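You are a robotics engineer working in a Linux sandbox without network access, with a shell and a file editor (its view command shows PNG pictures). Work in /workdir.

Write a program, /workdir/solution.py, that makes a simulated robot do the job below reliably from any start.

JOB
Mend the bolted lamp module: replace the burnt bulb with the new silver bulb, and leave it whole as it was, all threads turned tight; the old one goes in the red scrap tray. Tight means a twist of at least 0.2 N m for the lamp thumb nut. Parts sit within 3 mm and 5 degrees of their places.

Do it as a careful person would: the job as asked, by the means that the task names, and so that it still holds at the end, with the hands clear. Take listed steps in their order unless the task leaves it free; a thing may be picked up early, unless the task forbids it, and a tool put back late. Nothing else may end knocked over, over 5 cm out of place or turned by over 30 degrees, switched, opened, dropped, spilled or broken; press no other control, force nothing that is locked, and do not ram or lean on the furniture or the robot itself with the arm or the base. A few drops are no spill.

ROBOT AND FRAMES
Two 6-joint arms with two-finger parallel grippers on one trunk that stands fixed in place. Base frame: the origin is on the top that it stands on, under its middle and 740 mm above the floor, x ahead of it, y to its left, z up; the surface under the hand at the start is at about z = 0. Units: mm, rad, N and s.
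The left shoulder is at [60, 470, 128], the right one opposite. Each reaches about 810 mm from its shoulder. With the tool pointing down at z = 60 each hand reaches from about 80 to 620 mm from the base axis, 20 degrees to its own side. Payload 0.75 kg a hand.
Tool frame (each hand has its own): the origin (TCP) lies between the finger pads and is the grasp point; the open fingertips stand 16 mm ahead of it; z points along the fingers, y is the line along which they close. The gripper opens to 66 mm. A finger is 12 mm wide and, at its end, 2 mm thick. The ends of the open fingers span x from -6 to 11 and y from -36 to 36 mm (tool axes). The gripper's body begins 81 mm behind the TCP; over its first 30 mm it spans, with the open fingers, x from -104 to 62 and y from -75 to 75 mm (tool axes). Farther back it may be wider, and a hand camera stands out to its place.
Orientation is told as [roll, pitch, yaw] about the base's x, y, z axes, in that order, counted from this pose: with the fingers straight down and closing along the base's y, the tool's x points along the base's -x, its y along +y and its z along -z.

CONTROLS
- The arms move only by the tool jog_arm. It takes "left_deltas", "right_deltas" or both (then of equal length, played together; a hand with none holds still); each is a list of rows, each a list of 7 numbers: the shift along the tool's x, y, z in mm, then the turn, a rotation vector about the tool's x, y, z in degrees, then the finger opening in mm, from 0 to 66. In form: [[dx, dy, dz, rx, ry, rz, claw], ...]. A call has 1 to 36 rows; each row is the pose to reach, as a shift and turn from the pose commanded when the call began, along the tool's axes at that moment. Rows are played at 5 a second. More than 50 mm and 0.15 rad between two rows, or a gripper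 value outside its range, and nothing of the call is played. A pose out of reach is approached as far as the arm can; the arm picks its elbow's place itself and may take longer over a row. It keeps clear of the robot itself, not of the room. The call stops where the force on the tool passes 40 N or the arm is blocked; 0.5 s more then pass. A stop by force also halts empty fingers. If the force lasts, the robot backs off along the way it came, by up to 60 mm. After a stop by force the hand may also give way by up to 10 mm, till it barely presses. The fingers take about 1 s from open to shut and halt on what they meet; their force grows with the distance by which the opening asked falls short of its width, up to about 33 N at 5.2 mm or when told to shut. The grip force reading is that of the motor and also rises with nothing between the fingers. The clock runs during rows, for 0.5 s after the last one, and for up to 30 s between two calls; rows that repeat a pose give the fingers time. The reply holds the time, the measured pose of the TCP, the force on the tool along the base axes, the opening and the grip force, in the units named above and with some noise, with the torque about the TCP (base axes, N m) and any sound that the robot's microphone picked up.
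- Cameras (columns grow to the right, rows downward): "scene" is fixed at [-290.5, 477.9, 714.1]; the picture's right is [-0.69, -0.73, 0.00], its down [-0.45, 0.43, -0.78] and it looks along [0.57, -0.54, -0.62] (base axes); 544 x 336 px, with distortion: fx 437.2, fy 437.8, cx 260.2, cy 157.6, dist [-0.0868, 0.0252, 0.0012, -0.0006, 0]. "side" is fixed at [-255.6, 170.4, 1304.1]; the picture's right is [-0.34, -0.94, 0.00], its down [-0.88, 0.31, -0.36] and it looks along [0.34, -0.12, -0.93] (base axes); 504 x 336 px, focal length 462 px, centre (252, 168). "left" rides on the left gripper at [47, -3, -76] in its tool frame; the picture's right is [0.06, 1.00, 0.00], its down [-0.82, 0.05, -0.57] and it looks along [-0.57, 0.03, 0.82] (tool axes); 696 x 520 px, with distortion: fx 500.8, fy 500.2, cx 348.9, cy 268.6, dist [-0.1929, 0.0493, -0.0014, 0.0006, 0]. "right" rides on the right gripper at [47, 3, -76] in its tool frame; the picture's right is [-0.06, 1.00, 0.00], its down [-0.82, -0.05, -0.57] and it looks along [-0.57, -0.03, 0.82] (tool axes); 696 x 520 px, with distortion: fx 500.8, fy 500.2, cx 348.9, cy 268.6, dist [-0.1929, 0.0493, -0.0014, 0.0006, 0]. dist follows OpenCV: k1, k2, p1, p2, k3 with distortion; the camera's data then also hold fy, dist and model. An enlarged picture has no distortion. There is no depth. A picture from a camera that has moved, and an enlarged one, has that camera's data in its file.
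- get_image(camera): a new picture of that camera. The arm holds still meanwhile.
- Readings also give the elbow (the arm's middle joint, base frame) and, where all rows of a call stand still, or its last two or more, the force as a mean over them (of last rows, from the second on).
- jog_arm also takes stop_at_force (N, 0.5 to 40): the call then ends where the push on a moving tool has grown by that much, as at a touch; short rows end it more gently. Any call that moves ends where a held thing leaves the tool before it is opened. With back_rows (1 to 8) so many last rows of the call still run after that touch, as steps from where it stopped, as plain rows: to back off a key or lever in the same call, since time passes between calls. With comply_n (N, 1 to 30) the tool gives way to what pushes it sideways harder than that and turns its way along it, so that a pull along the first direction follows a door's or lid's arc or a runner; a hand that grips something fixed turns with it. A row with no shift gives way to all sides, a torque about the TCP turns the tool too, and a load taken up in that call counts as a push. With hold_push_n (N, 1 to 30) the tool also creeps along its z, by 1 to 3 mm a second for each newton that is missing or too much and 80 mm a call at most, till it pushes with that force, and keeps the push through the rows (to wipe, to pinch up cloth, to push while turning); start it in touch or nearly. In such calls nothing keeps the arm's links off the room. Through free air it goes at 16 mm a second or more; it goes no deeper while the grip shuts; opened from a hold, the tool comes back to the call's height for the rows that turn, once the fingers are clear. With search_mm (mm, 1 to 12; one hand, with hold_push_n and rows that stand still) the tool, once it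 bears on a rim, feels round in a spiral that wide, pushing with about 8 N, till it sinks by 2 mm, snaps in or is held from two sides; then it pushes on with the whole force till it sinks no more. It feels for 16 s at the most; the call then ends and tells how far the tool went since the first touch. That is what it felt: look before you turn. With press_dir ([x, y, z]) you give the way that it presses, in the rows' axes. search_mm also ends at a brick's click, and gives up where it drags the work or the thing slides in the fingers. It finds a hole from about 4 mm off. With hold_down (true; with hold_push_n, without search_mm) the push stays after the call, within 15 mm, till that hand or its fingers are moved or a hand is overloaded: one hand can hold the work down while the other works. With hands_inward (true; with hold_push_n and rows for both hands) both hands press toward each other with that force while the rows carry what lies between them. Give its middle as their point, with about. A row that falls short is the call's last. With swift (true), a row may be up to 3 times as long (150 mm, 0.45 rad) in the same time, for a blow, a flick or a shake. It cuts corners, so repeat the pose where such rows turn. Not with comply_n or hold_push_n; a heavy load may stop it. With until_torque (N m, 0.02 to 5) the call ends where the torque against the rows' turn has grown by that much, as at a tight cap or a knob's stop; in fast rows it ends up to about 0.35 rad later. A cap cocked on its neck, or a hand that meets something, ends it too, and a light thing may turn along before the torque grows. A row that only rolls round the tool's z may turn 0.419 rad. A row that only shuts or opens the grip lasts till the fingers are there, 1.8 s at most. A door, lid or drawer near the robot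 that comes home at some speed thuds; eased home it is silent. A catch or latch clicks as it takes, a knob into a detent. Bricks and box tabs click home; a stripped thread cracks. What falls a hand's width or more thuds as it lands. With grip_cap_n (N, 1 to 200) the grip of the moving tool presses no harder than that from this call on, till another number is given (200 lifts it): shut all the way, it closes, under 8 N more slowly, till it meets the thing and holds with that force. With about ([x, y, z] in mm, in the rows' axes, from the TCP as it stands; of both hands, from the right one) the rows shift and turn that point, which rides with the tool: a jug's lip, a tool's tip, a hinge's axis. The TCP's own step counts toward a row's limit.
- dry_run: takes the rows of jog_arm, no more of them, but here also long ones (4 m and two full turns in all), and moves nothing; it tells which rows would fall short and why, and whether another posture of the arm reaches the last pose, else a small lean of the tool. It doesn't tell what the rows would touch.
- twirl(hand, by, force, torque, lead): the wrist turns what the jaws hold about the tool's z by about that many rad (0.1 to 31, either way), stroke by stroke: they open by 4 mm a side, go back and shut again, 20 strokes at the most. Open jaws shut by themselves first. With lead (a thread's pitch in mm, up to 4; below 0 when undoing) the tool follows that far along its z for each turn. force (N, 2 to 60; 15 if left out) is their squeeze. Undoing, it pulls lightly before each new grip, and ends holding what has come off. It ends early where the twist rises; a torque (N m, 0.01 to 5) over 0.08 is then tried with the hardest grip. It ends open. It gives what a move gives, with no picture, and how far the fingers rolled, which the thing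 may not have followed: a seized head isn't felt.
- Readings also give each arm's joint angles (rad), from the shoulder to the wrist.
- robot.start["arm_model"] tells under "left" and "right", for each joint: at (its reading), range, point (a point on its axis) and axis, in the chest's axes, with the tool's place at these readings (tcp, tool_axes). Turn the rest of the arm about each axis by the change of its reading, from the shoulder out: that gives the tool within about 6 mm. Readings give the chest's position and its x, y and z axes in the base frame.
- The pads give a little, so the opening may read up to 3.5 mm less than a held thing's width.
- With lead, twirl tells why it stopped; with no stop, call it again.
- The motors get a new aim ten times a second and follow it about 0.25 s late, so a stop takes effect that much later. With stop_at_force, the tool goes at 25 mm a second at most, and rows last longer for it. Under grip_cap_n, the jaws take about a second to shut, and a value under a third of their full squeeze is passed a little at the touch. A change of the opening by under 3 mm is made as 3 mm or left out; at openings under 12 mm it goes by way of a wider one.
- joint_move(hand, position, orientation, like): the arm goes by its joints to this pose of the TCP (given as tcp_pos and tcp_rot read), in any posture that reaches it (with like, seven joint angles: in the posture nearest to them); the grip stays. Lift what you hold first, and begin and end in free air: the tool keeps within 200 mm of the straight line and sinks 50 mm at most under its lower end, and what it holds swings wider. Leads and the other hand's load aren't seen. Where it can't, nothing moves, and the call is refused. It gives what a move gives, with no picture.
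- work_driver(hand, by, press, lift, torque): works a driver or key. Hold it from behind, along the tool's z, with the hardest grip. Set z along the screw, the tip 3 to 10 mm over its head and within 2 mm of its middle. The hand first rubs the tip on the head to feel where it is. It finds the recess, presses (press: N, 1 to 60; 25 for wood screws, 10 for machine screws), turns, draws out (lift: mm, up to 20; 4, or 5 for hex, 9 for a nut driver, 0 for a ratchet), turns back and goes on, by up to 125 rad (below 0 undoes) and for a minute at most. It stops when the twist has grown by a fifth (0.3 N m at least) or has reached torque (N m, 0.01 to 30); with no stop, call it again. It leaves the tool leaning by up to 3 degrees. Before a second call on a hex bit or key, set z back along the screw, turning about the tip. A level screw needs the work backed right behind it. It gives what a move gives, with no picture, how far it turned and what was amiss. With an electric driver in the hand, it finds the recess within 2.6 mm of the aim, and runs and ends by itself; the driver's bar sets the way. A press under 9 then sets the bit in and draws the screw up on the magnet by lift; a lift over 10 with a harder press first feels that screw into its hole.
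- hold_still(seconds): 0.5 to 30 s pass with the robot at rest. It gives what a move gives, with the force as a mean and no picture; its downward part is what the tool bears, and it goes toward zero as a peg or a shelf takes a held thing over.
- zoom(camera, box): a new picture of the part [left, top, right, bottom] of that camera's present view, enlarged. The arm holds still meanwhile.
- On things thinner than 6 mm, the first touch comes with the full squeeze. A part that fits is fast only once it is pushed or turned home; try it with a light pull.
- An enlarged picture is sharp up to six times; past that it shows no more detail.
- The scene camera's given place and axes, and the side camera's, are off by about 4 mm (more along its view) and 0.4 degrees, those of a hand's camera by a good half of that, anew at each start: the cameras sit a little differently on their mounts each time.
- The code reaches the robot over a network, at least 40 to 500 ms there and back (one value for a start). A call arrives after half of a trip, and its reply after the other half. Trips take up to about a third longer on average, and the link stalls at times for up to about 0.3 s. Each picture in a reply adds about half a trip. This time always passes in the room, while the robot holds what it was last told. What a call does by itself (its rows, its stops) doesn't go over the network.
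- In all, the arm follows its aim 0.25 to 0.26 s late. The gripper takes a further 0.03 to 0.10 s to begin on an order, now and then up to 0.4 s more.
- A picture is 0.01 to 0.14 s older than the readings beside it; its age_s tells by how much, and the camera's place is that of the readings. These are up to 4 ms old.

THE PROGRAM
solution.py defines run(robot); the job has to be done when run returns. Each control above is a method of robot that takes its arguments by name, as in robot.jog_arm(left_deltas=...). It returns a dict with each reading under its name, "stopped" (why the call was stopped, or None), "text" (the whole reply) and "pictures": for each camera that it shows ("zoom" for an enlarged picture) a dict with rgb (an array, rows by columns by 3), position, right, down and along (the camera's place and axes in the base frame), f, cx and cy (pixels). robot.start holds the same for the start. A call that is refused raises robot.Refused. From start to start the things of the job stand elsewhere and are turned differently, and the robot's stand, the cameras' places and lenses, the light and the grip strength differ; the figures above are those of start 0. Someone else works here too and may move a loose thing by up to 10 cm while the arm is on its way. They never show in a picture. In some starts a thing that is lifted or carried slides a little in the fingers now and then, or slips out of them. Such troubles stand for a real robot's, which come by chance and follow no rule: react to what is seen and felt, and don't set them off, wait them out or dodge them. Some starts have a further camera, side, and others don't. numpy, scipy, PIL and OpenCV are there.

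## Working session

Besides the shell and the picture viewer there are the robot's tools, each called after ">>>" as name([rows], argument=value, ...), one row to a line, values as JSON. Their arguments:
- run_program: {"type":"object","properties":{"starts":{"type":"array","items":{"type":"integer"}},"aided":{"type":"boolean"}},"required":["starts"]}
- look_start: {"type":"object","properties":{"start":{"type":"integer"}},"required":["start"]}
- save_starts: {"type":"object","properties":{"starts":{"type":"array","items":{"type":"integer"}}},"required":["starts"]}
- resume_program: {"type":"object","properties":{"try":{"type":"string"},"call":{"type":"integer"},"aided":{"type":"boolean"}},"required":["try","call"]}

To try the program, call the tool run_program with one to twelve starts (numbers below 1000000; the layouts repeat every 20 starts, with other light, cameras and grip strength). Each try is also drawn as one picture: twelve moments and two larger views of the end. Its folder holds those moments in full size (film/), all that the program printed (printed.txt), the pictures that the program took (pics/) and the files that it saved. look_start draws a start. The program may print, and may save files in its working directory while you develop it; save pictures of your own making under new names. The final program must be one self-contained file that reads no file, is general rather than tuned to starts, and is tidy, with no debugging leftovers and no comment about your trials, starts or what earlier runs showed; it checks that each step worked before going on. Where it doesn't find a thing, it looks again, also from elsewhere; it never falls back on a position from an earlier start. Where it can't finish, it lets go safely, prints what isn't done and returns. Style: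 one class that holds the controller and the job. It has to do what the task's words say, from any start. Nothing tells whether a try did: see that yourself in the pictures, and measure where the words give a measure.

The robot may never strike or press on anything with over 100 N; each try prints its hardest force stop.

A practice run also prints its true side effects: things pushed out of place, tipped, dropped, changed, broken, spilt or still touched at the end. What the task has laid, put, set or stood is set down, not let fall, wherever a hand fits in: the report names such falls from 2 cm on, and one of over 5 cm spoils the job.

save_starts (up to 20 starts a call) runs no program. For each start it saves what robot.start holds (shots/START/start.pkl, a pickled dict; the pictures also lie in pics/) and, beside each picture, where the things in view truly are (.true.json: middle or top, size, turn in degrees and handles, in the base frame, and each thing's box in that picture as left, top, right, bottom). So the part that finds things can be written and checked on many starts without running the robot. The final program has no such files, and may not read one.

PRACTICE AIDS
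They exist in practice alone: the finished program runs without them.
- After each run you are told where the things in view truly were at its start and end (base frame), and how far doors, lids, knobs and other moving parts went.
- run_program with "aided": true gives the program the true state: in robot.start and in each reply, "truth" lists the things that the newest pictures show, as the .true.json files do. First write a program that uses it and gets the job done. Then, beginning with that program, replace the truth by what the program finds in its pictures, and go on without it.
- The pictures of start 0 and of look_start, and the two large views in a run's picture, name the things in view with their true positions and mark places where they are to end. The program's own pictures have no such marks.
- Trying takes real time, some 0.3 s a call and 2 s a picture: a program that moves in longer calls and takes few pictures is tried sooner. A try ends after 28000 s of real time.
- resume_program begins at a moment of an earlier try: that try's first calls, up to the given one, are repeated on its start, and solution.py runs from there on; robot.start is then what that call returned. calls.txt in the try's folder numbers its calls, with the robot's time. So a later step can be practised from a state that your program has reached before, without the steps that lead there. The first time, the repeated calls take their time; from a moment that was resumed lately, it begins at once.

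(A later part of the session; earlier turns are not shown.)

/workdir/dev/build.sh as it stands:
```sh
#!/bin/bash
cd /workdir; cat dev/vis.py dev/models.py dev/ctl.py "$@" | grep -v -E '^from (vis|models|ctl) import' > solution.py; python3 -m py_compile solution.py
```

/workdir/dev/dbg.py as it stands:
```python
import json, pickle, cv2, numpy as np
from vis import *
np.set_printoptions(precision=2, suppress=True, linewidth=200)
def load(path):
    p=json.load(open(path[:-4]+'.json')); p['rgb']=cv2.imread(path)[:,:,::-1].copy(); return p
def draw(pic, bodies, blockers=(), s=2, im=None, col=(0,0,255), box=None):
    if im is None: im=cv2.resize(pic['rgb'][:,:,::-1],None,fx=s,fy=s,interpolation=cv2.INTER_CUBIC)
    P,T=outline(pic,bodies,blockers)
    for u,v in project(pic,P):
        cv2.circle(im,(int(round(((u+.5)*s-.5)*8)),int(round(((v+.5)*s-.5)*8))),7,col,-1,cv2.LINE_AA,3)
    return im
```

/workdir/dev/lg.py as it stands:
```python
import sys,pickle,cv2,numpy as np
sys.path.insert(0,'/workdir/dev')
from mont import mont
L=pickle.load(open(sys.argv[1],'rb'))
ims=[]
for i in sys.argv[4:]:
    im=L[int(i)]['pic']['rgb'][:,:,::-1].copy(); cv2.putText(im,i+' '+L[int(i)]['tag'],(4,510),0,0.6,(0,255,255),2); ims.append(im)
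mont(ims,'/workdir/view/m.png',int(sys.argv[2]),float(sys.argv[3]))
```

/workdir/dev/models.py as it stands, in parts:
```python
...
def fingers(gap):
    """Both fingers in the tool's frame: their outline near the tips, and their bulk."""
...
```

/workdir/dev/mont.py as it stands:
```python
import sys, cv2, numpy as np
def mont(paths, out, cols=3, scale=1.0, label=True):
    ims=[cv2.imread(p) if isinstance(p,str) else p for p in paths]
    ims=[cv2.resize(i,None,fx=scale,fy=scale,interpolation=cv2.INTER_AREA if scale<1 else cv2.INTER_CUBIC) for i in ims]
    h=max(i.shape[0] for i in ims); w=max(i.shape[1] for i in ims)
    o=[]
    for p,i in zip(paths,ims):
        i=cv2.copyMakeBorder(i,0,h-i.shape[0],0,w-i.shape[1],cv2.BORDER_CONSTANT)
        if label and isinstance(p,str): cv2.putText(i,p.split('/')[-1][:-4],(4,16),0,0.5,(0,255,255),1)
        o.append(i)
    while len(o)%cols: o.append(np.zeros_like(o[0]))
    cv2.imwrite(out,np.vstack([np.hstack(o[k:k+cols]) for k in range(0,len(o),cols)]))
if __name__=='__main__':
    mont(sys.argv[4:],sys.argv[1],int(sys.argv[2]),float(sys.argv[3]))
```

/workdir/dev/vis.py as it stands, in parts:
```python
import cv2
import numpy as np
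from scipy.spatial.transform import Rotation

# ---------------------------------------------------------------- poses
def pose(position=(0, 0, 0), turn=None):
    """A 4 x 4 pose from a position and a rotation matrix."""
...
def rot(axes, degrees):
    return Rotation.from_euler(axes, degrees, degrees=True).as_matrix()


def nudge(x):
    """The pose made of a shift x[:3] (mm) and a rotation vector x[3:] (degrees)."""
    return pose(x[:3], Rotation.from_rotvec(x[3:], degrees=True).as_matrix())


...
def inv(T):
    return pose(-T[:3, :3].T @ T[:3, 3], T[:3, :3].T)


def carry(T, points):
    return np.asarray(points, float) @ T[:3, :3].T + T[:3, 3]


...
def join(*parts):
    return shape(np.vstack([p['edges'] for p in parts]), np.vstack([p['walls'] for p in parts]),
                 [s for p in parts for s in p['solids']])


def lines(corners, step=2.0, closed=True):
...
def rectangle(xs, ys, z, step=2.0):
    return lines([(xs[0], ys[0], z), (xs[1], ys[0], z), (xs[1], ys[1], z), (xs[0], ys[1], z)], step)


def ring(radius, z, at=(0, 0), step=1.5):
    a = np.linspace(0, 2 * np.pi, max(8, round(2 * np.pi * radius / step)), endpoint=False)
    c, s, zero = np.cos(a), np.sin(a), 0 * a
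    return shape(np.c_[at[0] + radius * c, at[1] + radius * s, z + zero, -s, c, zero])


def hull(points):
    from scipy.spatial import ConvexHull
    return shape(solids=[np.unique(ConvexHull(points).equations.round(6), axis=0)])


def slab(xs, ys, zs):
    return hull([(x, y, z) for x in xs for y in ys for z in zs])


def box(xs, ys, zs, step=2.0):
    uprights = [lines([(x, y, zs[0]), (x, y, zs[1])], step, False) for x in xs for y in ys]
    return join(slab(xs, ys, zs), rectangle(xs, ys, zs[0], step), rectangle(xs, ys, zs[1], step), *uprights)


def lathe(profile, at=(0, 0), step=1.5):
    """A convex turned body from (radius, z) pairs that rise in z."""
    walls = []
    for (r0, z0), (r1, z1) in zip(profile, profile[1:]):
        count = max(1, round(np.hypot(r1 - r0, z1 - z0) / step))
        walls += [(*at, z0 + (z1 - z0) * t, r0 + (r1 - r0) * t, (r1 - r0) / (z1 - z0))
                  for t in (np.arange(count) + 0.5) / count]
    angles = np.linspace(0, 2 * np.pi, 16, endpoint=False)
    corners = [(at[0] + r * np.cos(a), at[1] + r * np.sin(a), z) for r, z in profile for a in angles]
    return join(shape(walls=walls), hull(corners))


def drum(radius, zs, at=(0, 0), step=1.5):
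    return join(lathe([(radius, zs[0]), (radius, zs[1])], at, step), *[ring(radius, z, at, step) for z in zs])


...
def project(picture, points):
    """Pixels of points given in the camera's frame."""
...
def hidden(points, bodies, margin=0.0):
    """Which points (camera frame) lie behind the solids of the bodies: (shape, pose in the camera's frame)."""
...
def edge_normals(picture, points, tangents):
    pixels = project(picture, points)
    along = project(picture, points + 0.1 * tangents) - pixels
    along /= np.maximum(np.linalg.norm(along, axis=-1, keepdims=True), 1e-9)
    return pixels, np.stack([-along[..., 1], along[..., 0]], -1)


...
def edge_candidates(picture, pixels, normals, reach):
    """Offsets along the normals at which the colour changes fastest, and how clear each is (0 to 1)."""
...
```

View /workdir/view/m.png

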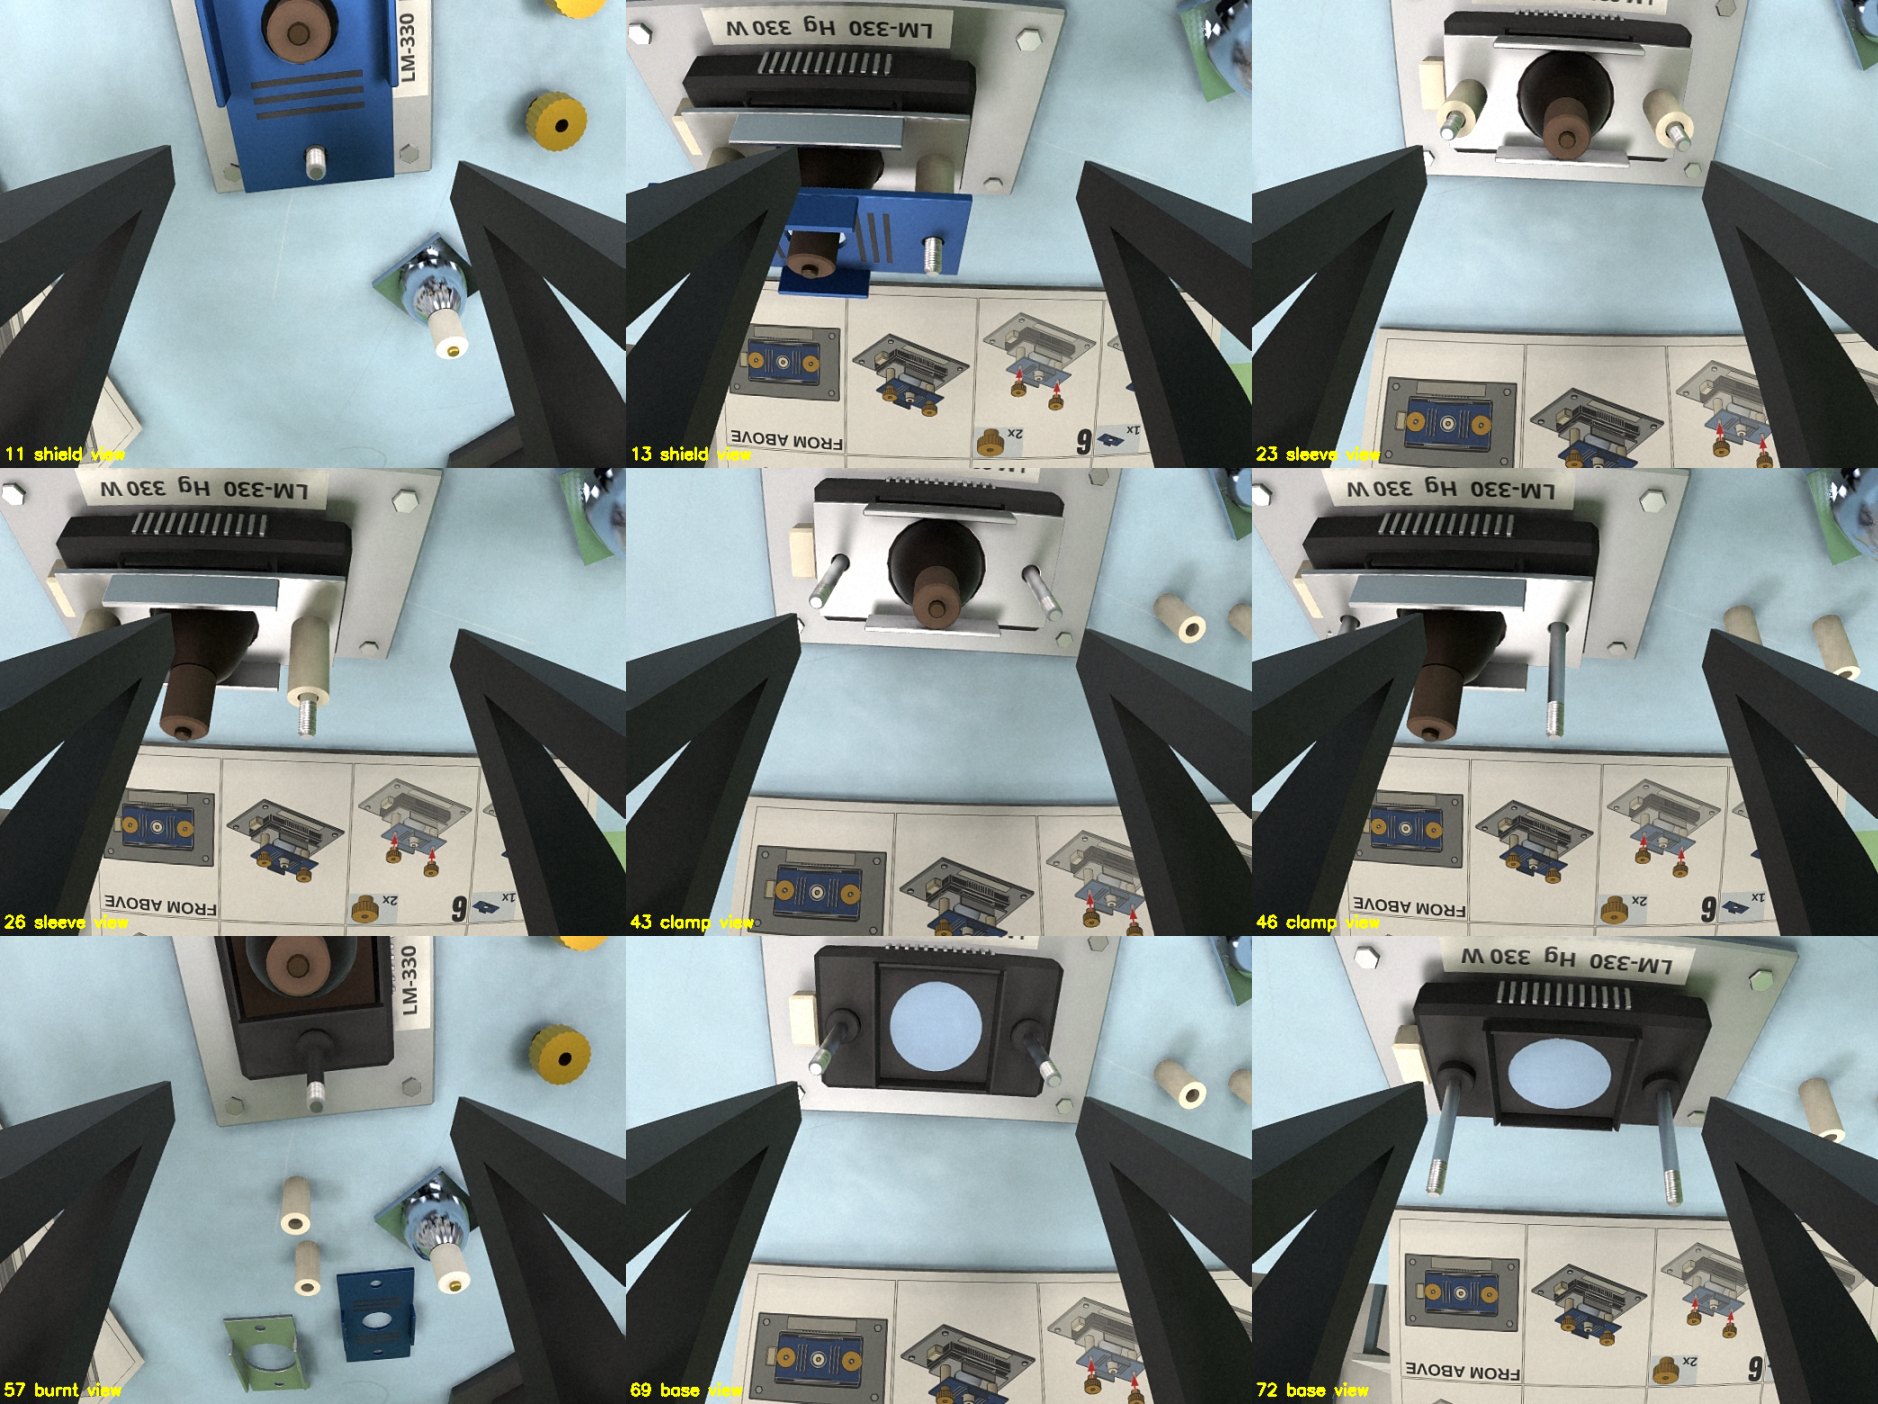

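```bash
cd /workdir && python3 dev/lg.py runs/010_start0/log.pkl 3 0.9 5 17 22 30 34 50 55 63 68
```

```text
(no output)
```

View /workdir/view/m.png

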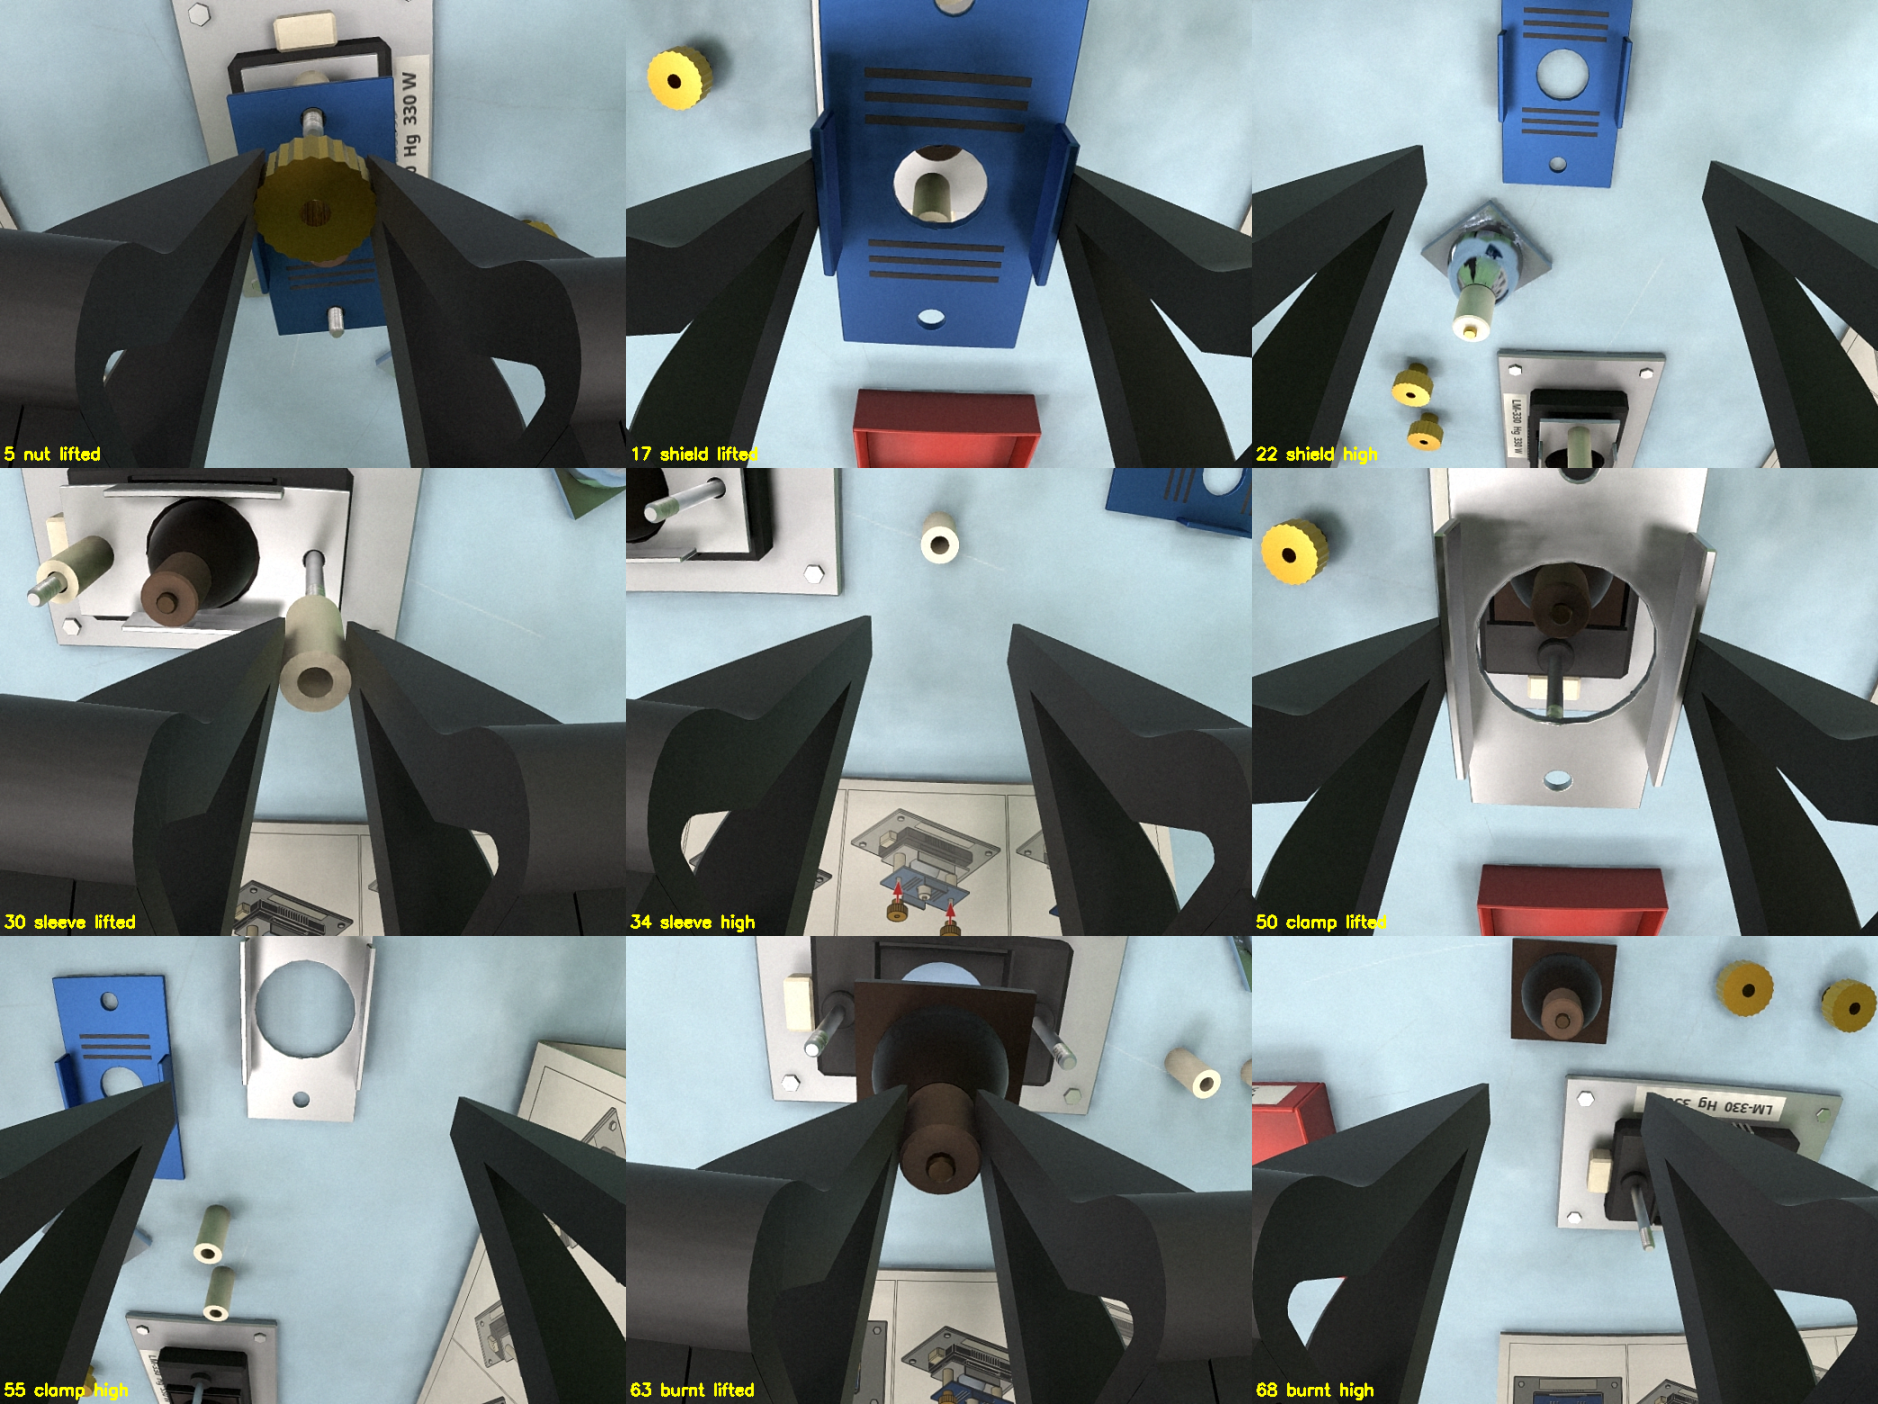

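```bash
cd /workdir && python3 - <<'EOF'
import pickle,cv2,numpy as np
L=pickle.load(open('runs/010_start0/log.pkl','rb'))
def g(i,b,s): 
    im=L[i]['pic']['rgb'][b[1]:b[3],b[0]:b[2],::-1]; im=(255*(im/255.)**0.55).astype(np.uint8); return cv2.resize(im,None,fx=s,fy=s,interpolation=cv2.INTER_CUBIC)
a=g(72,(100,0,600,320),3); b=g(73,(100,0,600,200),3)
cv2.imwrite('view/m.png',np.vstack([a,b]))
EOF
```

```text
(no output)
```

View /workdir/view/m.png

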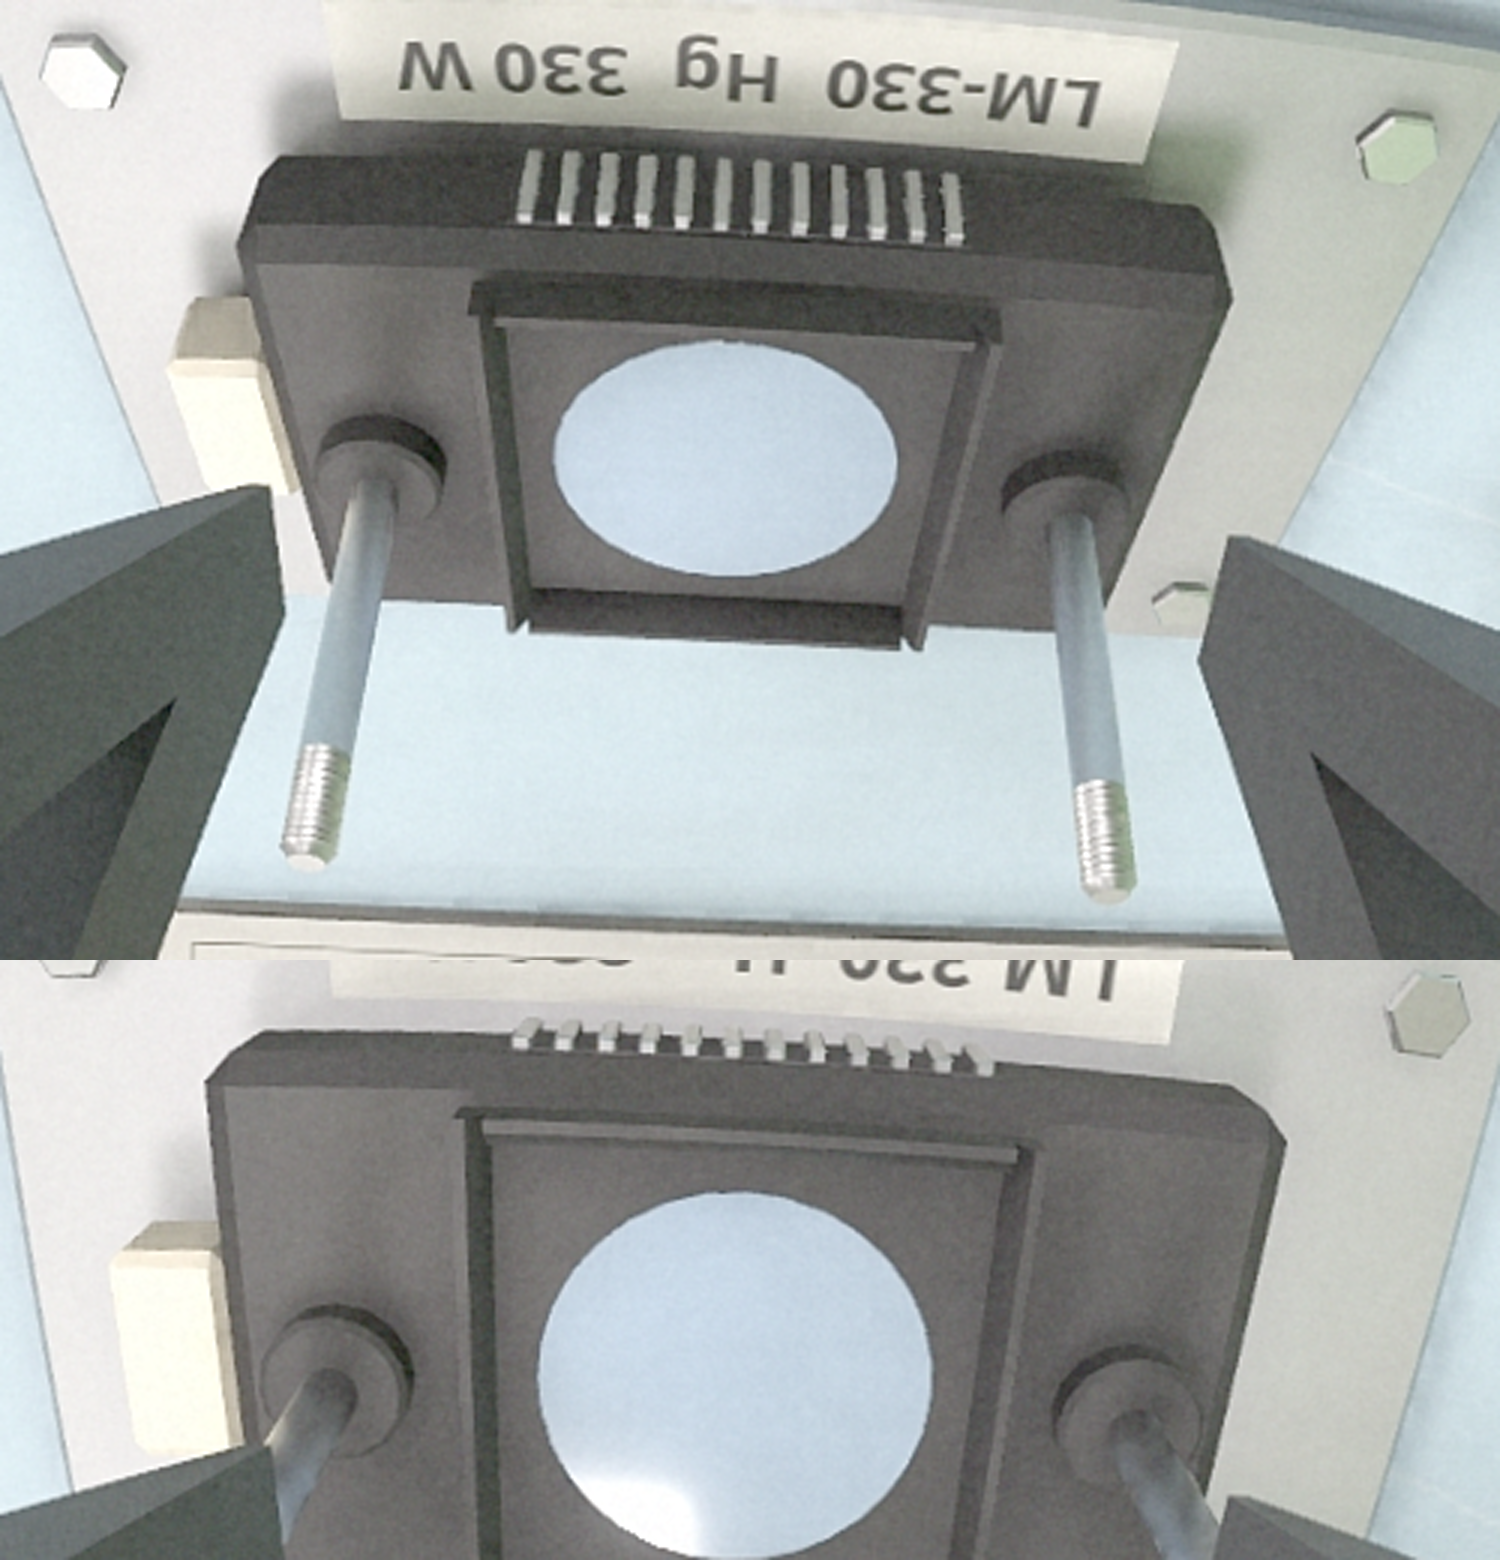

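```bash
cd /workdir && python3 - <<'EOF'
import re
s=open('dev/vis.py').read()
s=s.replace("import numpy as np\nfrom scipy.spatial.transform","import numpy as np\nfrom scipy.spatial import ConvexHull\nfrom scipy.spatial.transform").replace("    from scipy.spatial import ConvexHull\n","")
old=s[s.index("def box(xs"):s.index("def lathe(")]
new='''def block(corners, step=2.0):
    """The convex body with these corners, and its edges."""
    corners = np.array(corners, float)
    body = hull(corners)
    on = np.abs(corners @ body['solids'][0][:, :3].T + body['solids'][0][:, 3]) < 1e-3
    pairs = np.argwhere(np.triu(on.astype(int) @ on.T >= 2, 1))
    return join(body, *[lines(corners[pair], step, False) for pair in pairs])


def box(xs, ys, zs, step=2.0, bevel=0.0):
    corners = np.array([(x, y, z) for x in xs for y in ys for z in zs], float)
    inward = np.sign(corners.mean(0) - corners) * bevel
    return block(np.vstack([corners + inward * (1 - axis) for axis in np.eye(3)]) if bevel else corners, step)


'''
s=s.replace(old,new)
s=s.replace("np.unique(ConvexHull(points).equations.round(6), axis=0)","np.unique(ConvexHull(points).equations.round(5), axis=0)")
open('dev/vis.py','w').write(s)
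EOF
cat > dev/pm.py <<'EOF'
from vis import *
from types import SimpleNamespace
P0=dict(px=55,py=85,pz=4,bx=44,by=74,bz=7,br=4.4,lx0=-52.5,lx1=-36.5,ly=45.5,hx=32,hy=54,hz=24,hb=3,
 cx=11,cy=64,cz=16,disc=20,wi=26,wo=28.5,wz=30,wl=26,bossr=8,bossz=30,studr=3,studz=76,
 sx=26,sy=53,st=3,shole=11,shl=4,stab=18,stw=2.5,stz=15,slx=17,sl0=16,sl1=5,slw=1,
 chole=22,chl=4,ctab=30,ctw=2.5,ctz=17,
 nr=12.6,nz=12,nh=7,nb=3.2,ntop=22,
 vr=7.5,vb=4,vh=32,
 fx=25,fz=3,d0=20.5,d1=20,d2=17.5,d3=13,d4=9,dz=33,kr=8.5,kz=53,pr=3,pzz=56)
def make(d):
    p=SimpleNamespace(**d)
    walls=[]
    for s in(-1,1):
        sec=[(p.wi,p.hz),(p.wo,p.hz),(p.wo,p.wz),(p.wo-.5,p.wz),(p.wi,p.wz-2.5)]
        walls+=[hull([(s*a,b,z) for a,z in sec for b in(-p.wl,p.wl)]),hull([(b,s*a,z) for a,z in sec for b in(-p.wo,p.wo)]),
                lines([(s*p.wo,-p.wl,p.wz),(s*p.wo,p.wl,p.wz)],2,False),lines([(-p.wo,s*p.wo,p.wz),(p.wo,s*p.wo,p.wz)],2,False)]
    walls+=[rectangle((-p.wi,p.wi),(-p.wi,p.wi),p.hz)]
    BASE=join(box((-p.px,p.px),(-p.py,p.py),(0,p.pz),3),
      *[ring(p.br,p.bz,(x,y),3) for x in(-p.bx,p.bx) for y in(-p.by,p.by)],
      rectangle((p.lx0,p.lx1),(-p.ly,p.ly),p.pz,3),
      box((-p.hx,p.hx),(-p.hy,p.hy),(p.pz,p.hz),3,p.hb),slab((-34,34),(-26,26),(4,21)),
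      box((-p.cx,p.cx),(-p.cy,-53),(p.pz,p.cz),2,1.2),ring(p.disc,p.hz),*walls,
      *[drum(p.bossr,(p.hz,p.bossz),(0,y),3) for y in(-42,42)],
      *[join(lathe([(p.studr,p.bossz),(p.studr,p.studz-1),(p.studr-1,p.studz)],(0,y)),ring(p.studr-1,p.studz,(0,y))) for y in(-42,42)])
    def plate(hole,hl,tab,tw,tz):
        return join(box((-p.sx,p.sx),(-p.sy,p.sy),(0,p.st)),ring(hole,p.st),*[ring(hl,p.st,(0,y)) for y in(-42,42)],
           *[box(sorted((s*p.sx,s*(p.sx-tw))),(-tab,tab),(p.st,tz)) for s in(-1,1)])
    SHIELD=join(plate(p.shole,p.shl,p.stab,p.stw,p.stz),*[rectangle((-p.slx,p.slx),(s*(p.sl0+k*p.sl1)-p.slw,s*(p.sl0+k*p.sl1)+p.slw),p.st,3) for k in range(3) for s in(-1,1)])
    CLAMP=plate(p.chole,p.chl,p.ctab,p.ctw,p.ctz)
    NUT=join(drum(p.nr,(p.nz,p.ntop)),drum(p.nh,(0,p.nz)),ring(p.nb,p.ntop))
    SLEEVE=join(drum(p.vr,(0,p.vh)),ring(p.vb,p.vh))
    zs=np.linspace(p.fz,p.dz,5)
    BULB=join(box((-p.fx,p.fx),(-p.fx,p.fx),(0,p.fz)),lathe(list(zip((p.d0,p.d1,p.d2,p.d3,p.d4),zs))),ring(p.d0,p.fz),drum(p.kr,(p.dz,p.kz)),drum(p.pr,(p.kz,p.pzz)))
    return dict(base=BASE,shield=SHIELD,clamp=CLAMP,nut=NUT,sleeve=SLEEVE,bulb=BULB)
EOF
cat > dev/ba.py <<'EOF'
import sys,pickle,json,time
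sys.path.insert(0,'/workdir/dev')
from pm import *
from dbg import draw
from models import fingers
import vis
np.set_printoptions(precision=2,suppress=True,linewidth=200)
L=pickle.load(open('/workdir/runs/010_start0/log.pkl','rb'))
H=dict(shield=15,clamp=17,nut=22,sleeve=32,bulb=56)
def parts(v):
    out=[('base',pose((250,50,0)),None)]
    for t in v['truth']:
        k=[n for n in('shield','clamp','nut','sleeve','bulb') if t['name'].endswith(n)]
        if not k: continue
        k=k[0]; c=np.array(t['centre'],float); c[2]-=H[k]/2; held=True
        for z in (0,)+dict(shield=(65,),clamp=(30,),nut=(68,),sleeve=(33,),bulb=(24,))[k]:
            if abs(c[2]-z)<0.7: c[2]=z; held=False
        out.append((k,pose(c,rot('z',t['yaw']+90)),np.array([.5,.5,.5,1,1,.5]) if held else np.array([.5,.5,.02,.02,.02,.5])))
    return out
def allpts(body,T):
    edges=[body['edges']]; ok=[np.ones(len(edges[0]),bool)]
    x,y,z,radius,slope=body['walls'].T; eye=inv(T)[:3,3]
    cosine=(radius+slope*(eye[2]-z))/np.maximum(np.hypot(eye[0]-x,eye[1]-y),1e-6)
    for side in(-1,1):
        a=np.arctan2(eye[1]-y,eye[0]-x)+side*np.arccos(np.clip(cosine,-1,1)); c,s=np.cos(a),np.sin(a)
        edges.append(np.c_[x+radius*c,y+radius*s,z,slope*c,slope*s,1+0*a]); ok.append(np.abs(cosine)<.9)
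    e=np.vstack(edges); return carry(T,e[:,:3]),e[:,3:]@T[:3,:3].T,np.concatenate(ok)
V=[dict(pic=v['pic'],cam0=v['tool']@v['mount'],parts=parts(v),block=[(fingers(v['gap']),inv(v['mount']))],tag=v['tag']) for v in L]
for v in V: v['x']=np.zeros((len(v['parts']),6))
def placed(v,S,x=None):
    x=v['x'] if x is None else x
    C=inv(v['cam0']@nudge(x[0]))
    return [(S[k],C@T@(nudge(x[i]) if i else np.eye(4))) for i,(k,T,_) in enumerate(v['parts'])]
if __name__=='__main__':
    d=dict(P0); names=list(d); fixed=dict(sx=.02,sy=.02,st=.05,stz=.2,ctz=.2,ntop=.05,vh=.05,fx=.05,pzz=.3,hz=.1,bossz=.3)
    sig=np.array([fixed.get(n,2.) for n in names]); p0=np.array([d[n] for n in names],float); p=p0.copy()
    import vis,builtins
    for it,width in enumerate((10,8,6,5,4,3,2.5,2.5)):
        # freeze sample counts: perturb by tiny steps only
        p=p+np.random.uniform(-1e-3,1e-3,len(p))
        S=make(dict(zip(names,p))); eps=1e-3
        Ss=[make(dict(zip(names,p+eps*e))) for e in np.eye(len(p))]
        A=np.diag(sig**-2); b=-(p-p0)/sig**2; back=[]; sc=[]
        for v in V:
            pic=v['pic']; B=placed(v,S); pts=[allpts(*x) for x in B]
            Pn,Tn,ok=[np.concatenate(z) for z in zip(*pts)]; own=np.concatenate([np.full(len(q[0]),i) for i,q in enumerate(pts)])
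            px=project(pic,Pn); ln=np.linalg.norm(project(pic,Pn+Tn)-px,axis=1)
            ok&=(Pn[:,2]>20)&(px>4).all(1)&(px<(691,515)).all(1)&(ln*Pn[:,2]>.25*pic['f'])&(np.hypot(Pn[:,0],Pn[:,1])<Pn[:,2])
            idx=np.where(ok)[0]; idx=idx[~hidden(Pn[idx],B,-.08)&~hidden(Pn[idx],v['block'],1.5)]
            if len(idx)<20: back.append(None); continue
            px,nm=edge_normals(pic,Pn[idx],Tn[idx]); place,clear=edge_candidates(pic,px,nm,width+1)
            def dv(Bq):
                Q=[allpts(*x)[0] for x in Bq]; Q=np.concatenate(Q)
                if len(Q)!=len(Pn): return np.zeros(len(idx))
                r=((project(pic,Q[idx])-px)*nm).sum(1)/eps
                return np.where(np.abs(r)<50,r,0)
            n=len(B); Jl=np.stack([dv(placed(v,S,v['x']+eps*e.reshape(n,6))) for e in np.eye(6*n)],1)
            Jg=np.stack([dv([(Sq[k],T) for (k,_,_),(_,T) in zip(v['parts'],B)]) for Sq in Ss],1)
            sl=np.concatenate([[2,2,2,.8,.8,.8]]+[q[2] for q in v['parts'][1:]]); step=np.zeros(6*n)
            for blur in np.geomspace(width/2,max(width/4,.6),6):
                miss=place-(Jl@step)[:,None]; near=clear**2*np.exp(-.5*(miss/blur)**2); w=near/(near.sum(1,keepdims=True)+.08)/(3*blur**2)
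                W=w.sum(1); r=(w*place).sum(1); All=Jl.T@(Jl*W[:,None])+np.diag(sl**-2); bl=Jl.T@r-v['x'].ravel()/sl**2; step=np.linalg.solve(All,bl)
            Alg=Jl.T@(Jg*W[:,None]); K=np.linalg.solve(All,Alg)
            A+=Jg.T@(Jg*W[:,None])-Alg.T@K; b+=Jg.T@r-Alg.T@step; back.append((step,K))
            sc.append((clear*np.exp(-.5*(miss/.9)**2)).max(1).mean())
        dp=np.linalg.solve(A,b); p+=dp
        for v,q in zip(V,back):
            if q: v['x']+=(q[0]-q[1]@dp).reshape(-1,6)
        print(it,np.mean(sc),np.abs(dp).max(),flush=True)
    print({n:round(float(x),2) for n,x in zip(names,p)})
    pickle.dump((dict(zip(names,p)),[v['x'] for v in V]),open('/workdir/dev/ba.pkl','wb'))
EOF
time python3 dev/ba.py
```

```text
0 0.5051392982891973 1.2934970587692507
1 0.5772059259653923 0.5907128260857895
2 0.6033278452774371 0.5236695937557584
3 0.6236121931170224 0.3016784597524499
4 0.638138747715078 0.17791931646055864
5 0.6513587327012066 0.4581298094124582
6 0.6615653019484314 0.25663557606179854
7 0.665466520566524 0.17185775163532455
{'px': 54.27, 'py': 84.72, 'pz': 5.18, 'bx': 43.0, 'by': 73.18, 'bz': 8.1, 'br': 4.29, 'lx0': -53.32, 'lx1': -35.64, 'ly': 45.3, 'hx': 32.96, 'hy': 55.02, 'hz': 23.92, 'hb': 3.01, 'cx': 11.43, 'cy': 65.3, 'cz': 15.43, 'disc': 20.95, 'wi': 25.42, 'wo': 28.33, 'wz': 30.3, 'wl': 25.99, 'bossr': 7.77, 'bossz': 28.84, 'studr': 2.97, 'studz': 76.92, 'sx': 25.92, 'sy': 52.98, 'st': 2.66, 'shole': 11.16, 'shl': 4.1, 'stab': 17.73, 'stw': 2.22, 'stz': 14.78, 'slx': 17.12, 'sl0': 16.05, 'sl1': 5.02, 'slw': 1.05, 'chole': 21.61, 'chl': 4.05, 'ctab': 29.94, 'ctw': 2.06, 'ctz': 16.98, 'nr': 12.7, 'nz': 11.08, 'nh': 6.93, 'nb': 3.16, 'ntop': 21.94, 'vr': 7.47, 'vb': 3.68, 'vh': 32.01, 'fx': 25.1, 'fz': 5.31, 'd0': 20.05, 'd1': 19.47, 'd2':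 17.43, 'd3': 14.18, 'd4': 7.97, 'dz': 34.32, 'kr': 8.52, 'kz': 54.79, 'pr': 2.91, 'pzz': 57.81}
real	1m32.652s
user	2m35.178s
sys	0m0.431s
```

```bash
cd /workdir && cat > dev/bav.py <<'EOF'
import sys; sys.path.insert(0,'/workdir/dev')
from ba import *
from mont import mont
d,xs=pickle.load(open('/workdir/dev/ba.pkl','rb')); S=make(d)
ims=[]
for a in sys.argv[1:]:
    i,x0,y0=map(int,a.split(','))
    v=V[i]; v['x']=xs[i]; pic=dict(v['pic']); pic['rgb']=(255*(pic['rgb']/255.)**.6).astype(np.uint8)
    im=draw(pic,placed(v,S),v['block'],s=2.5); ims.append(im[int(y0*2.5):int(y0*2.5)+750,int(x0*2.5):int(x0*2.5)+1000])
mont(ims,'/workdir/view/m.png',2,1)
EOF
python3 dev/bav.py 72,150,10 59,130,30 11,296,200 46,80,20
```

```text
(no output)
```

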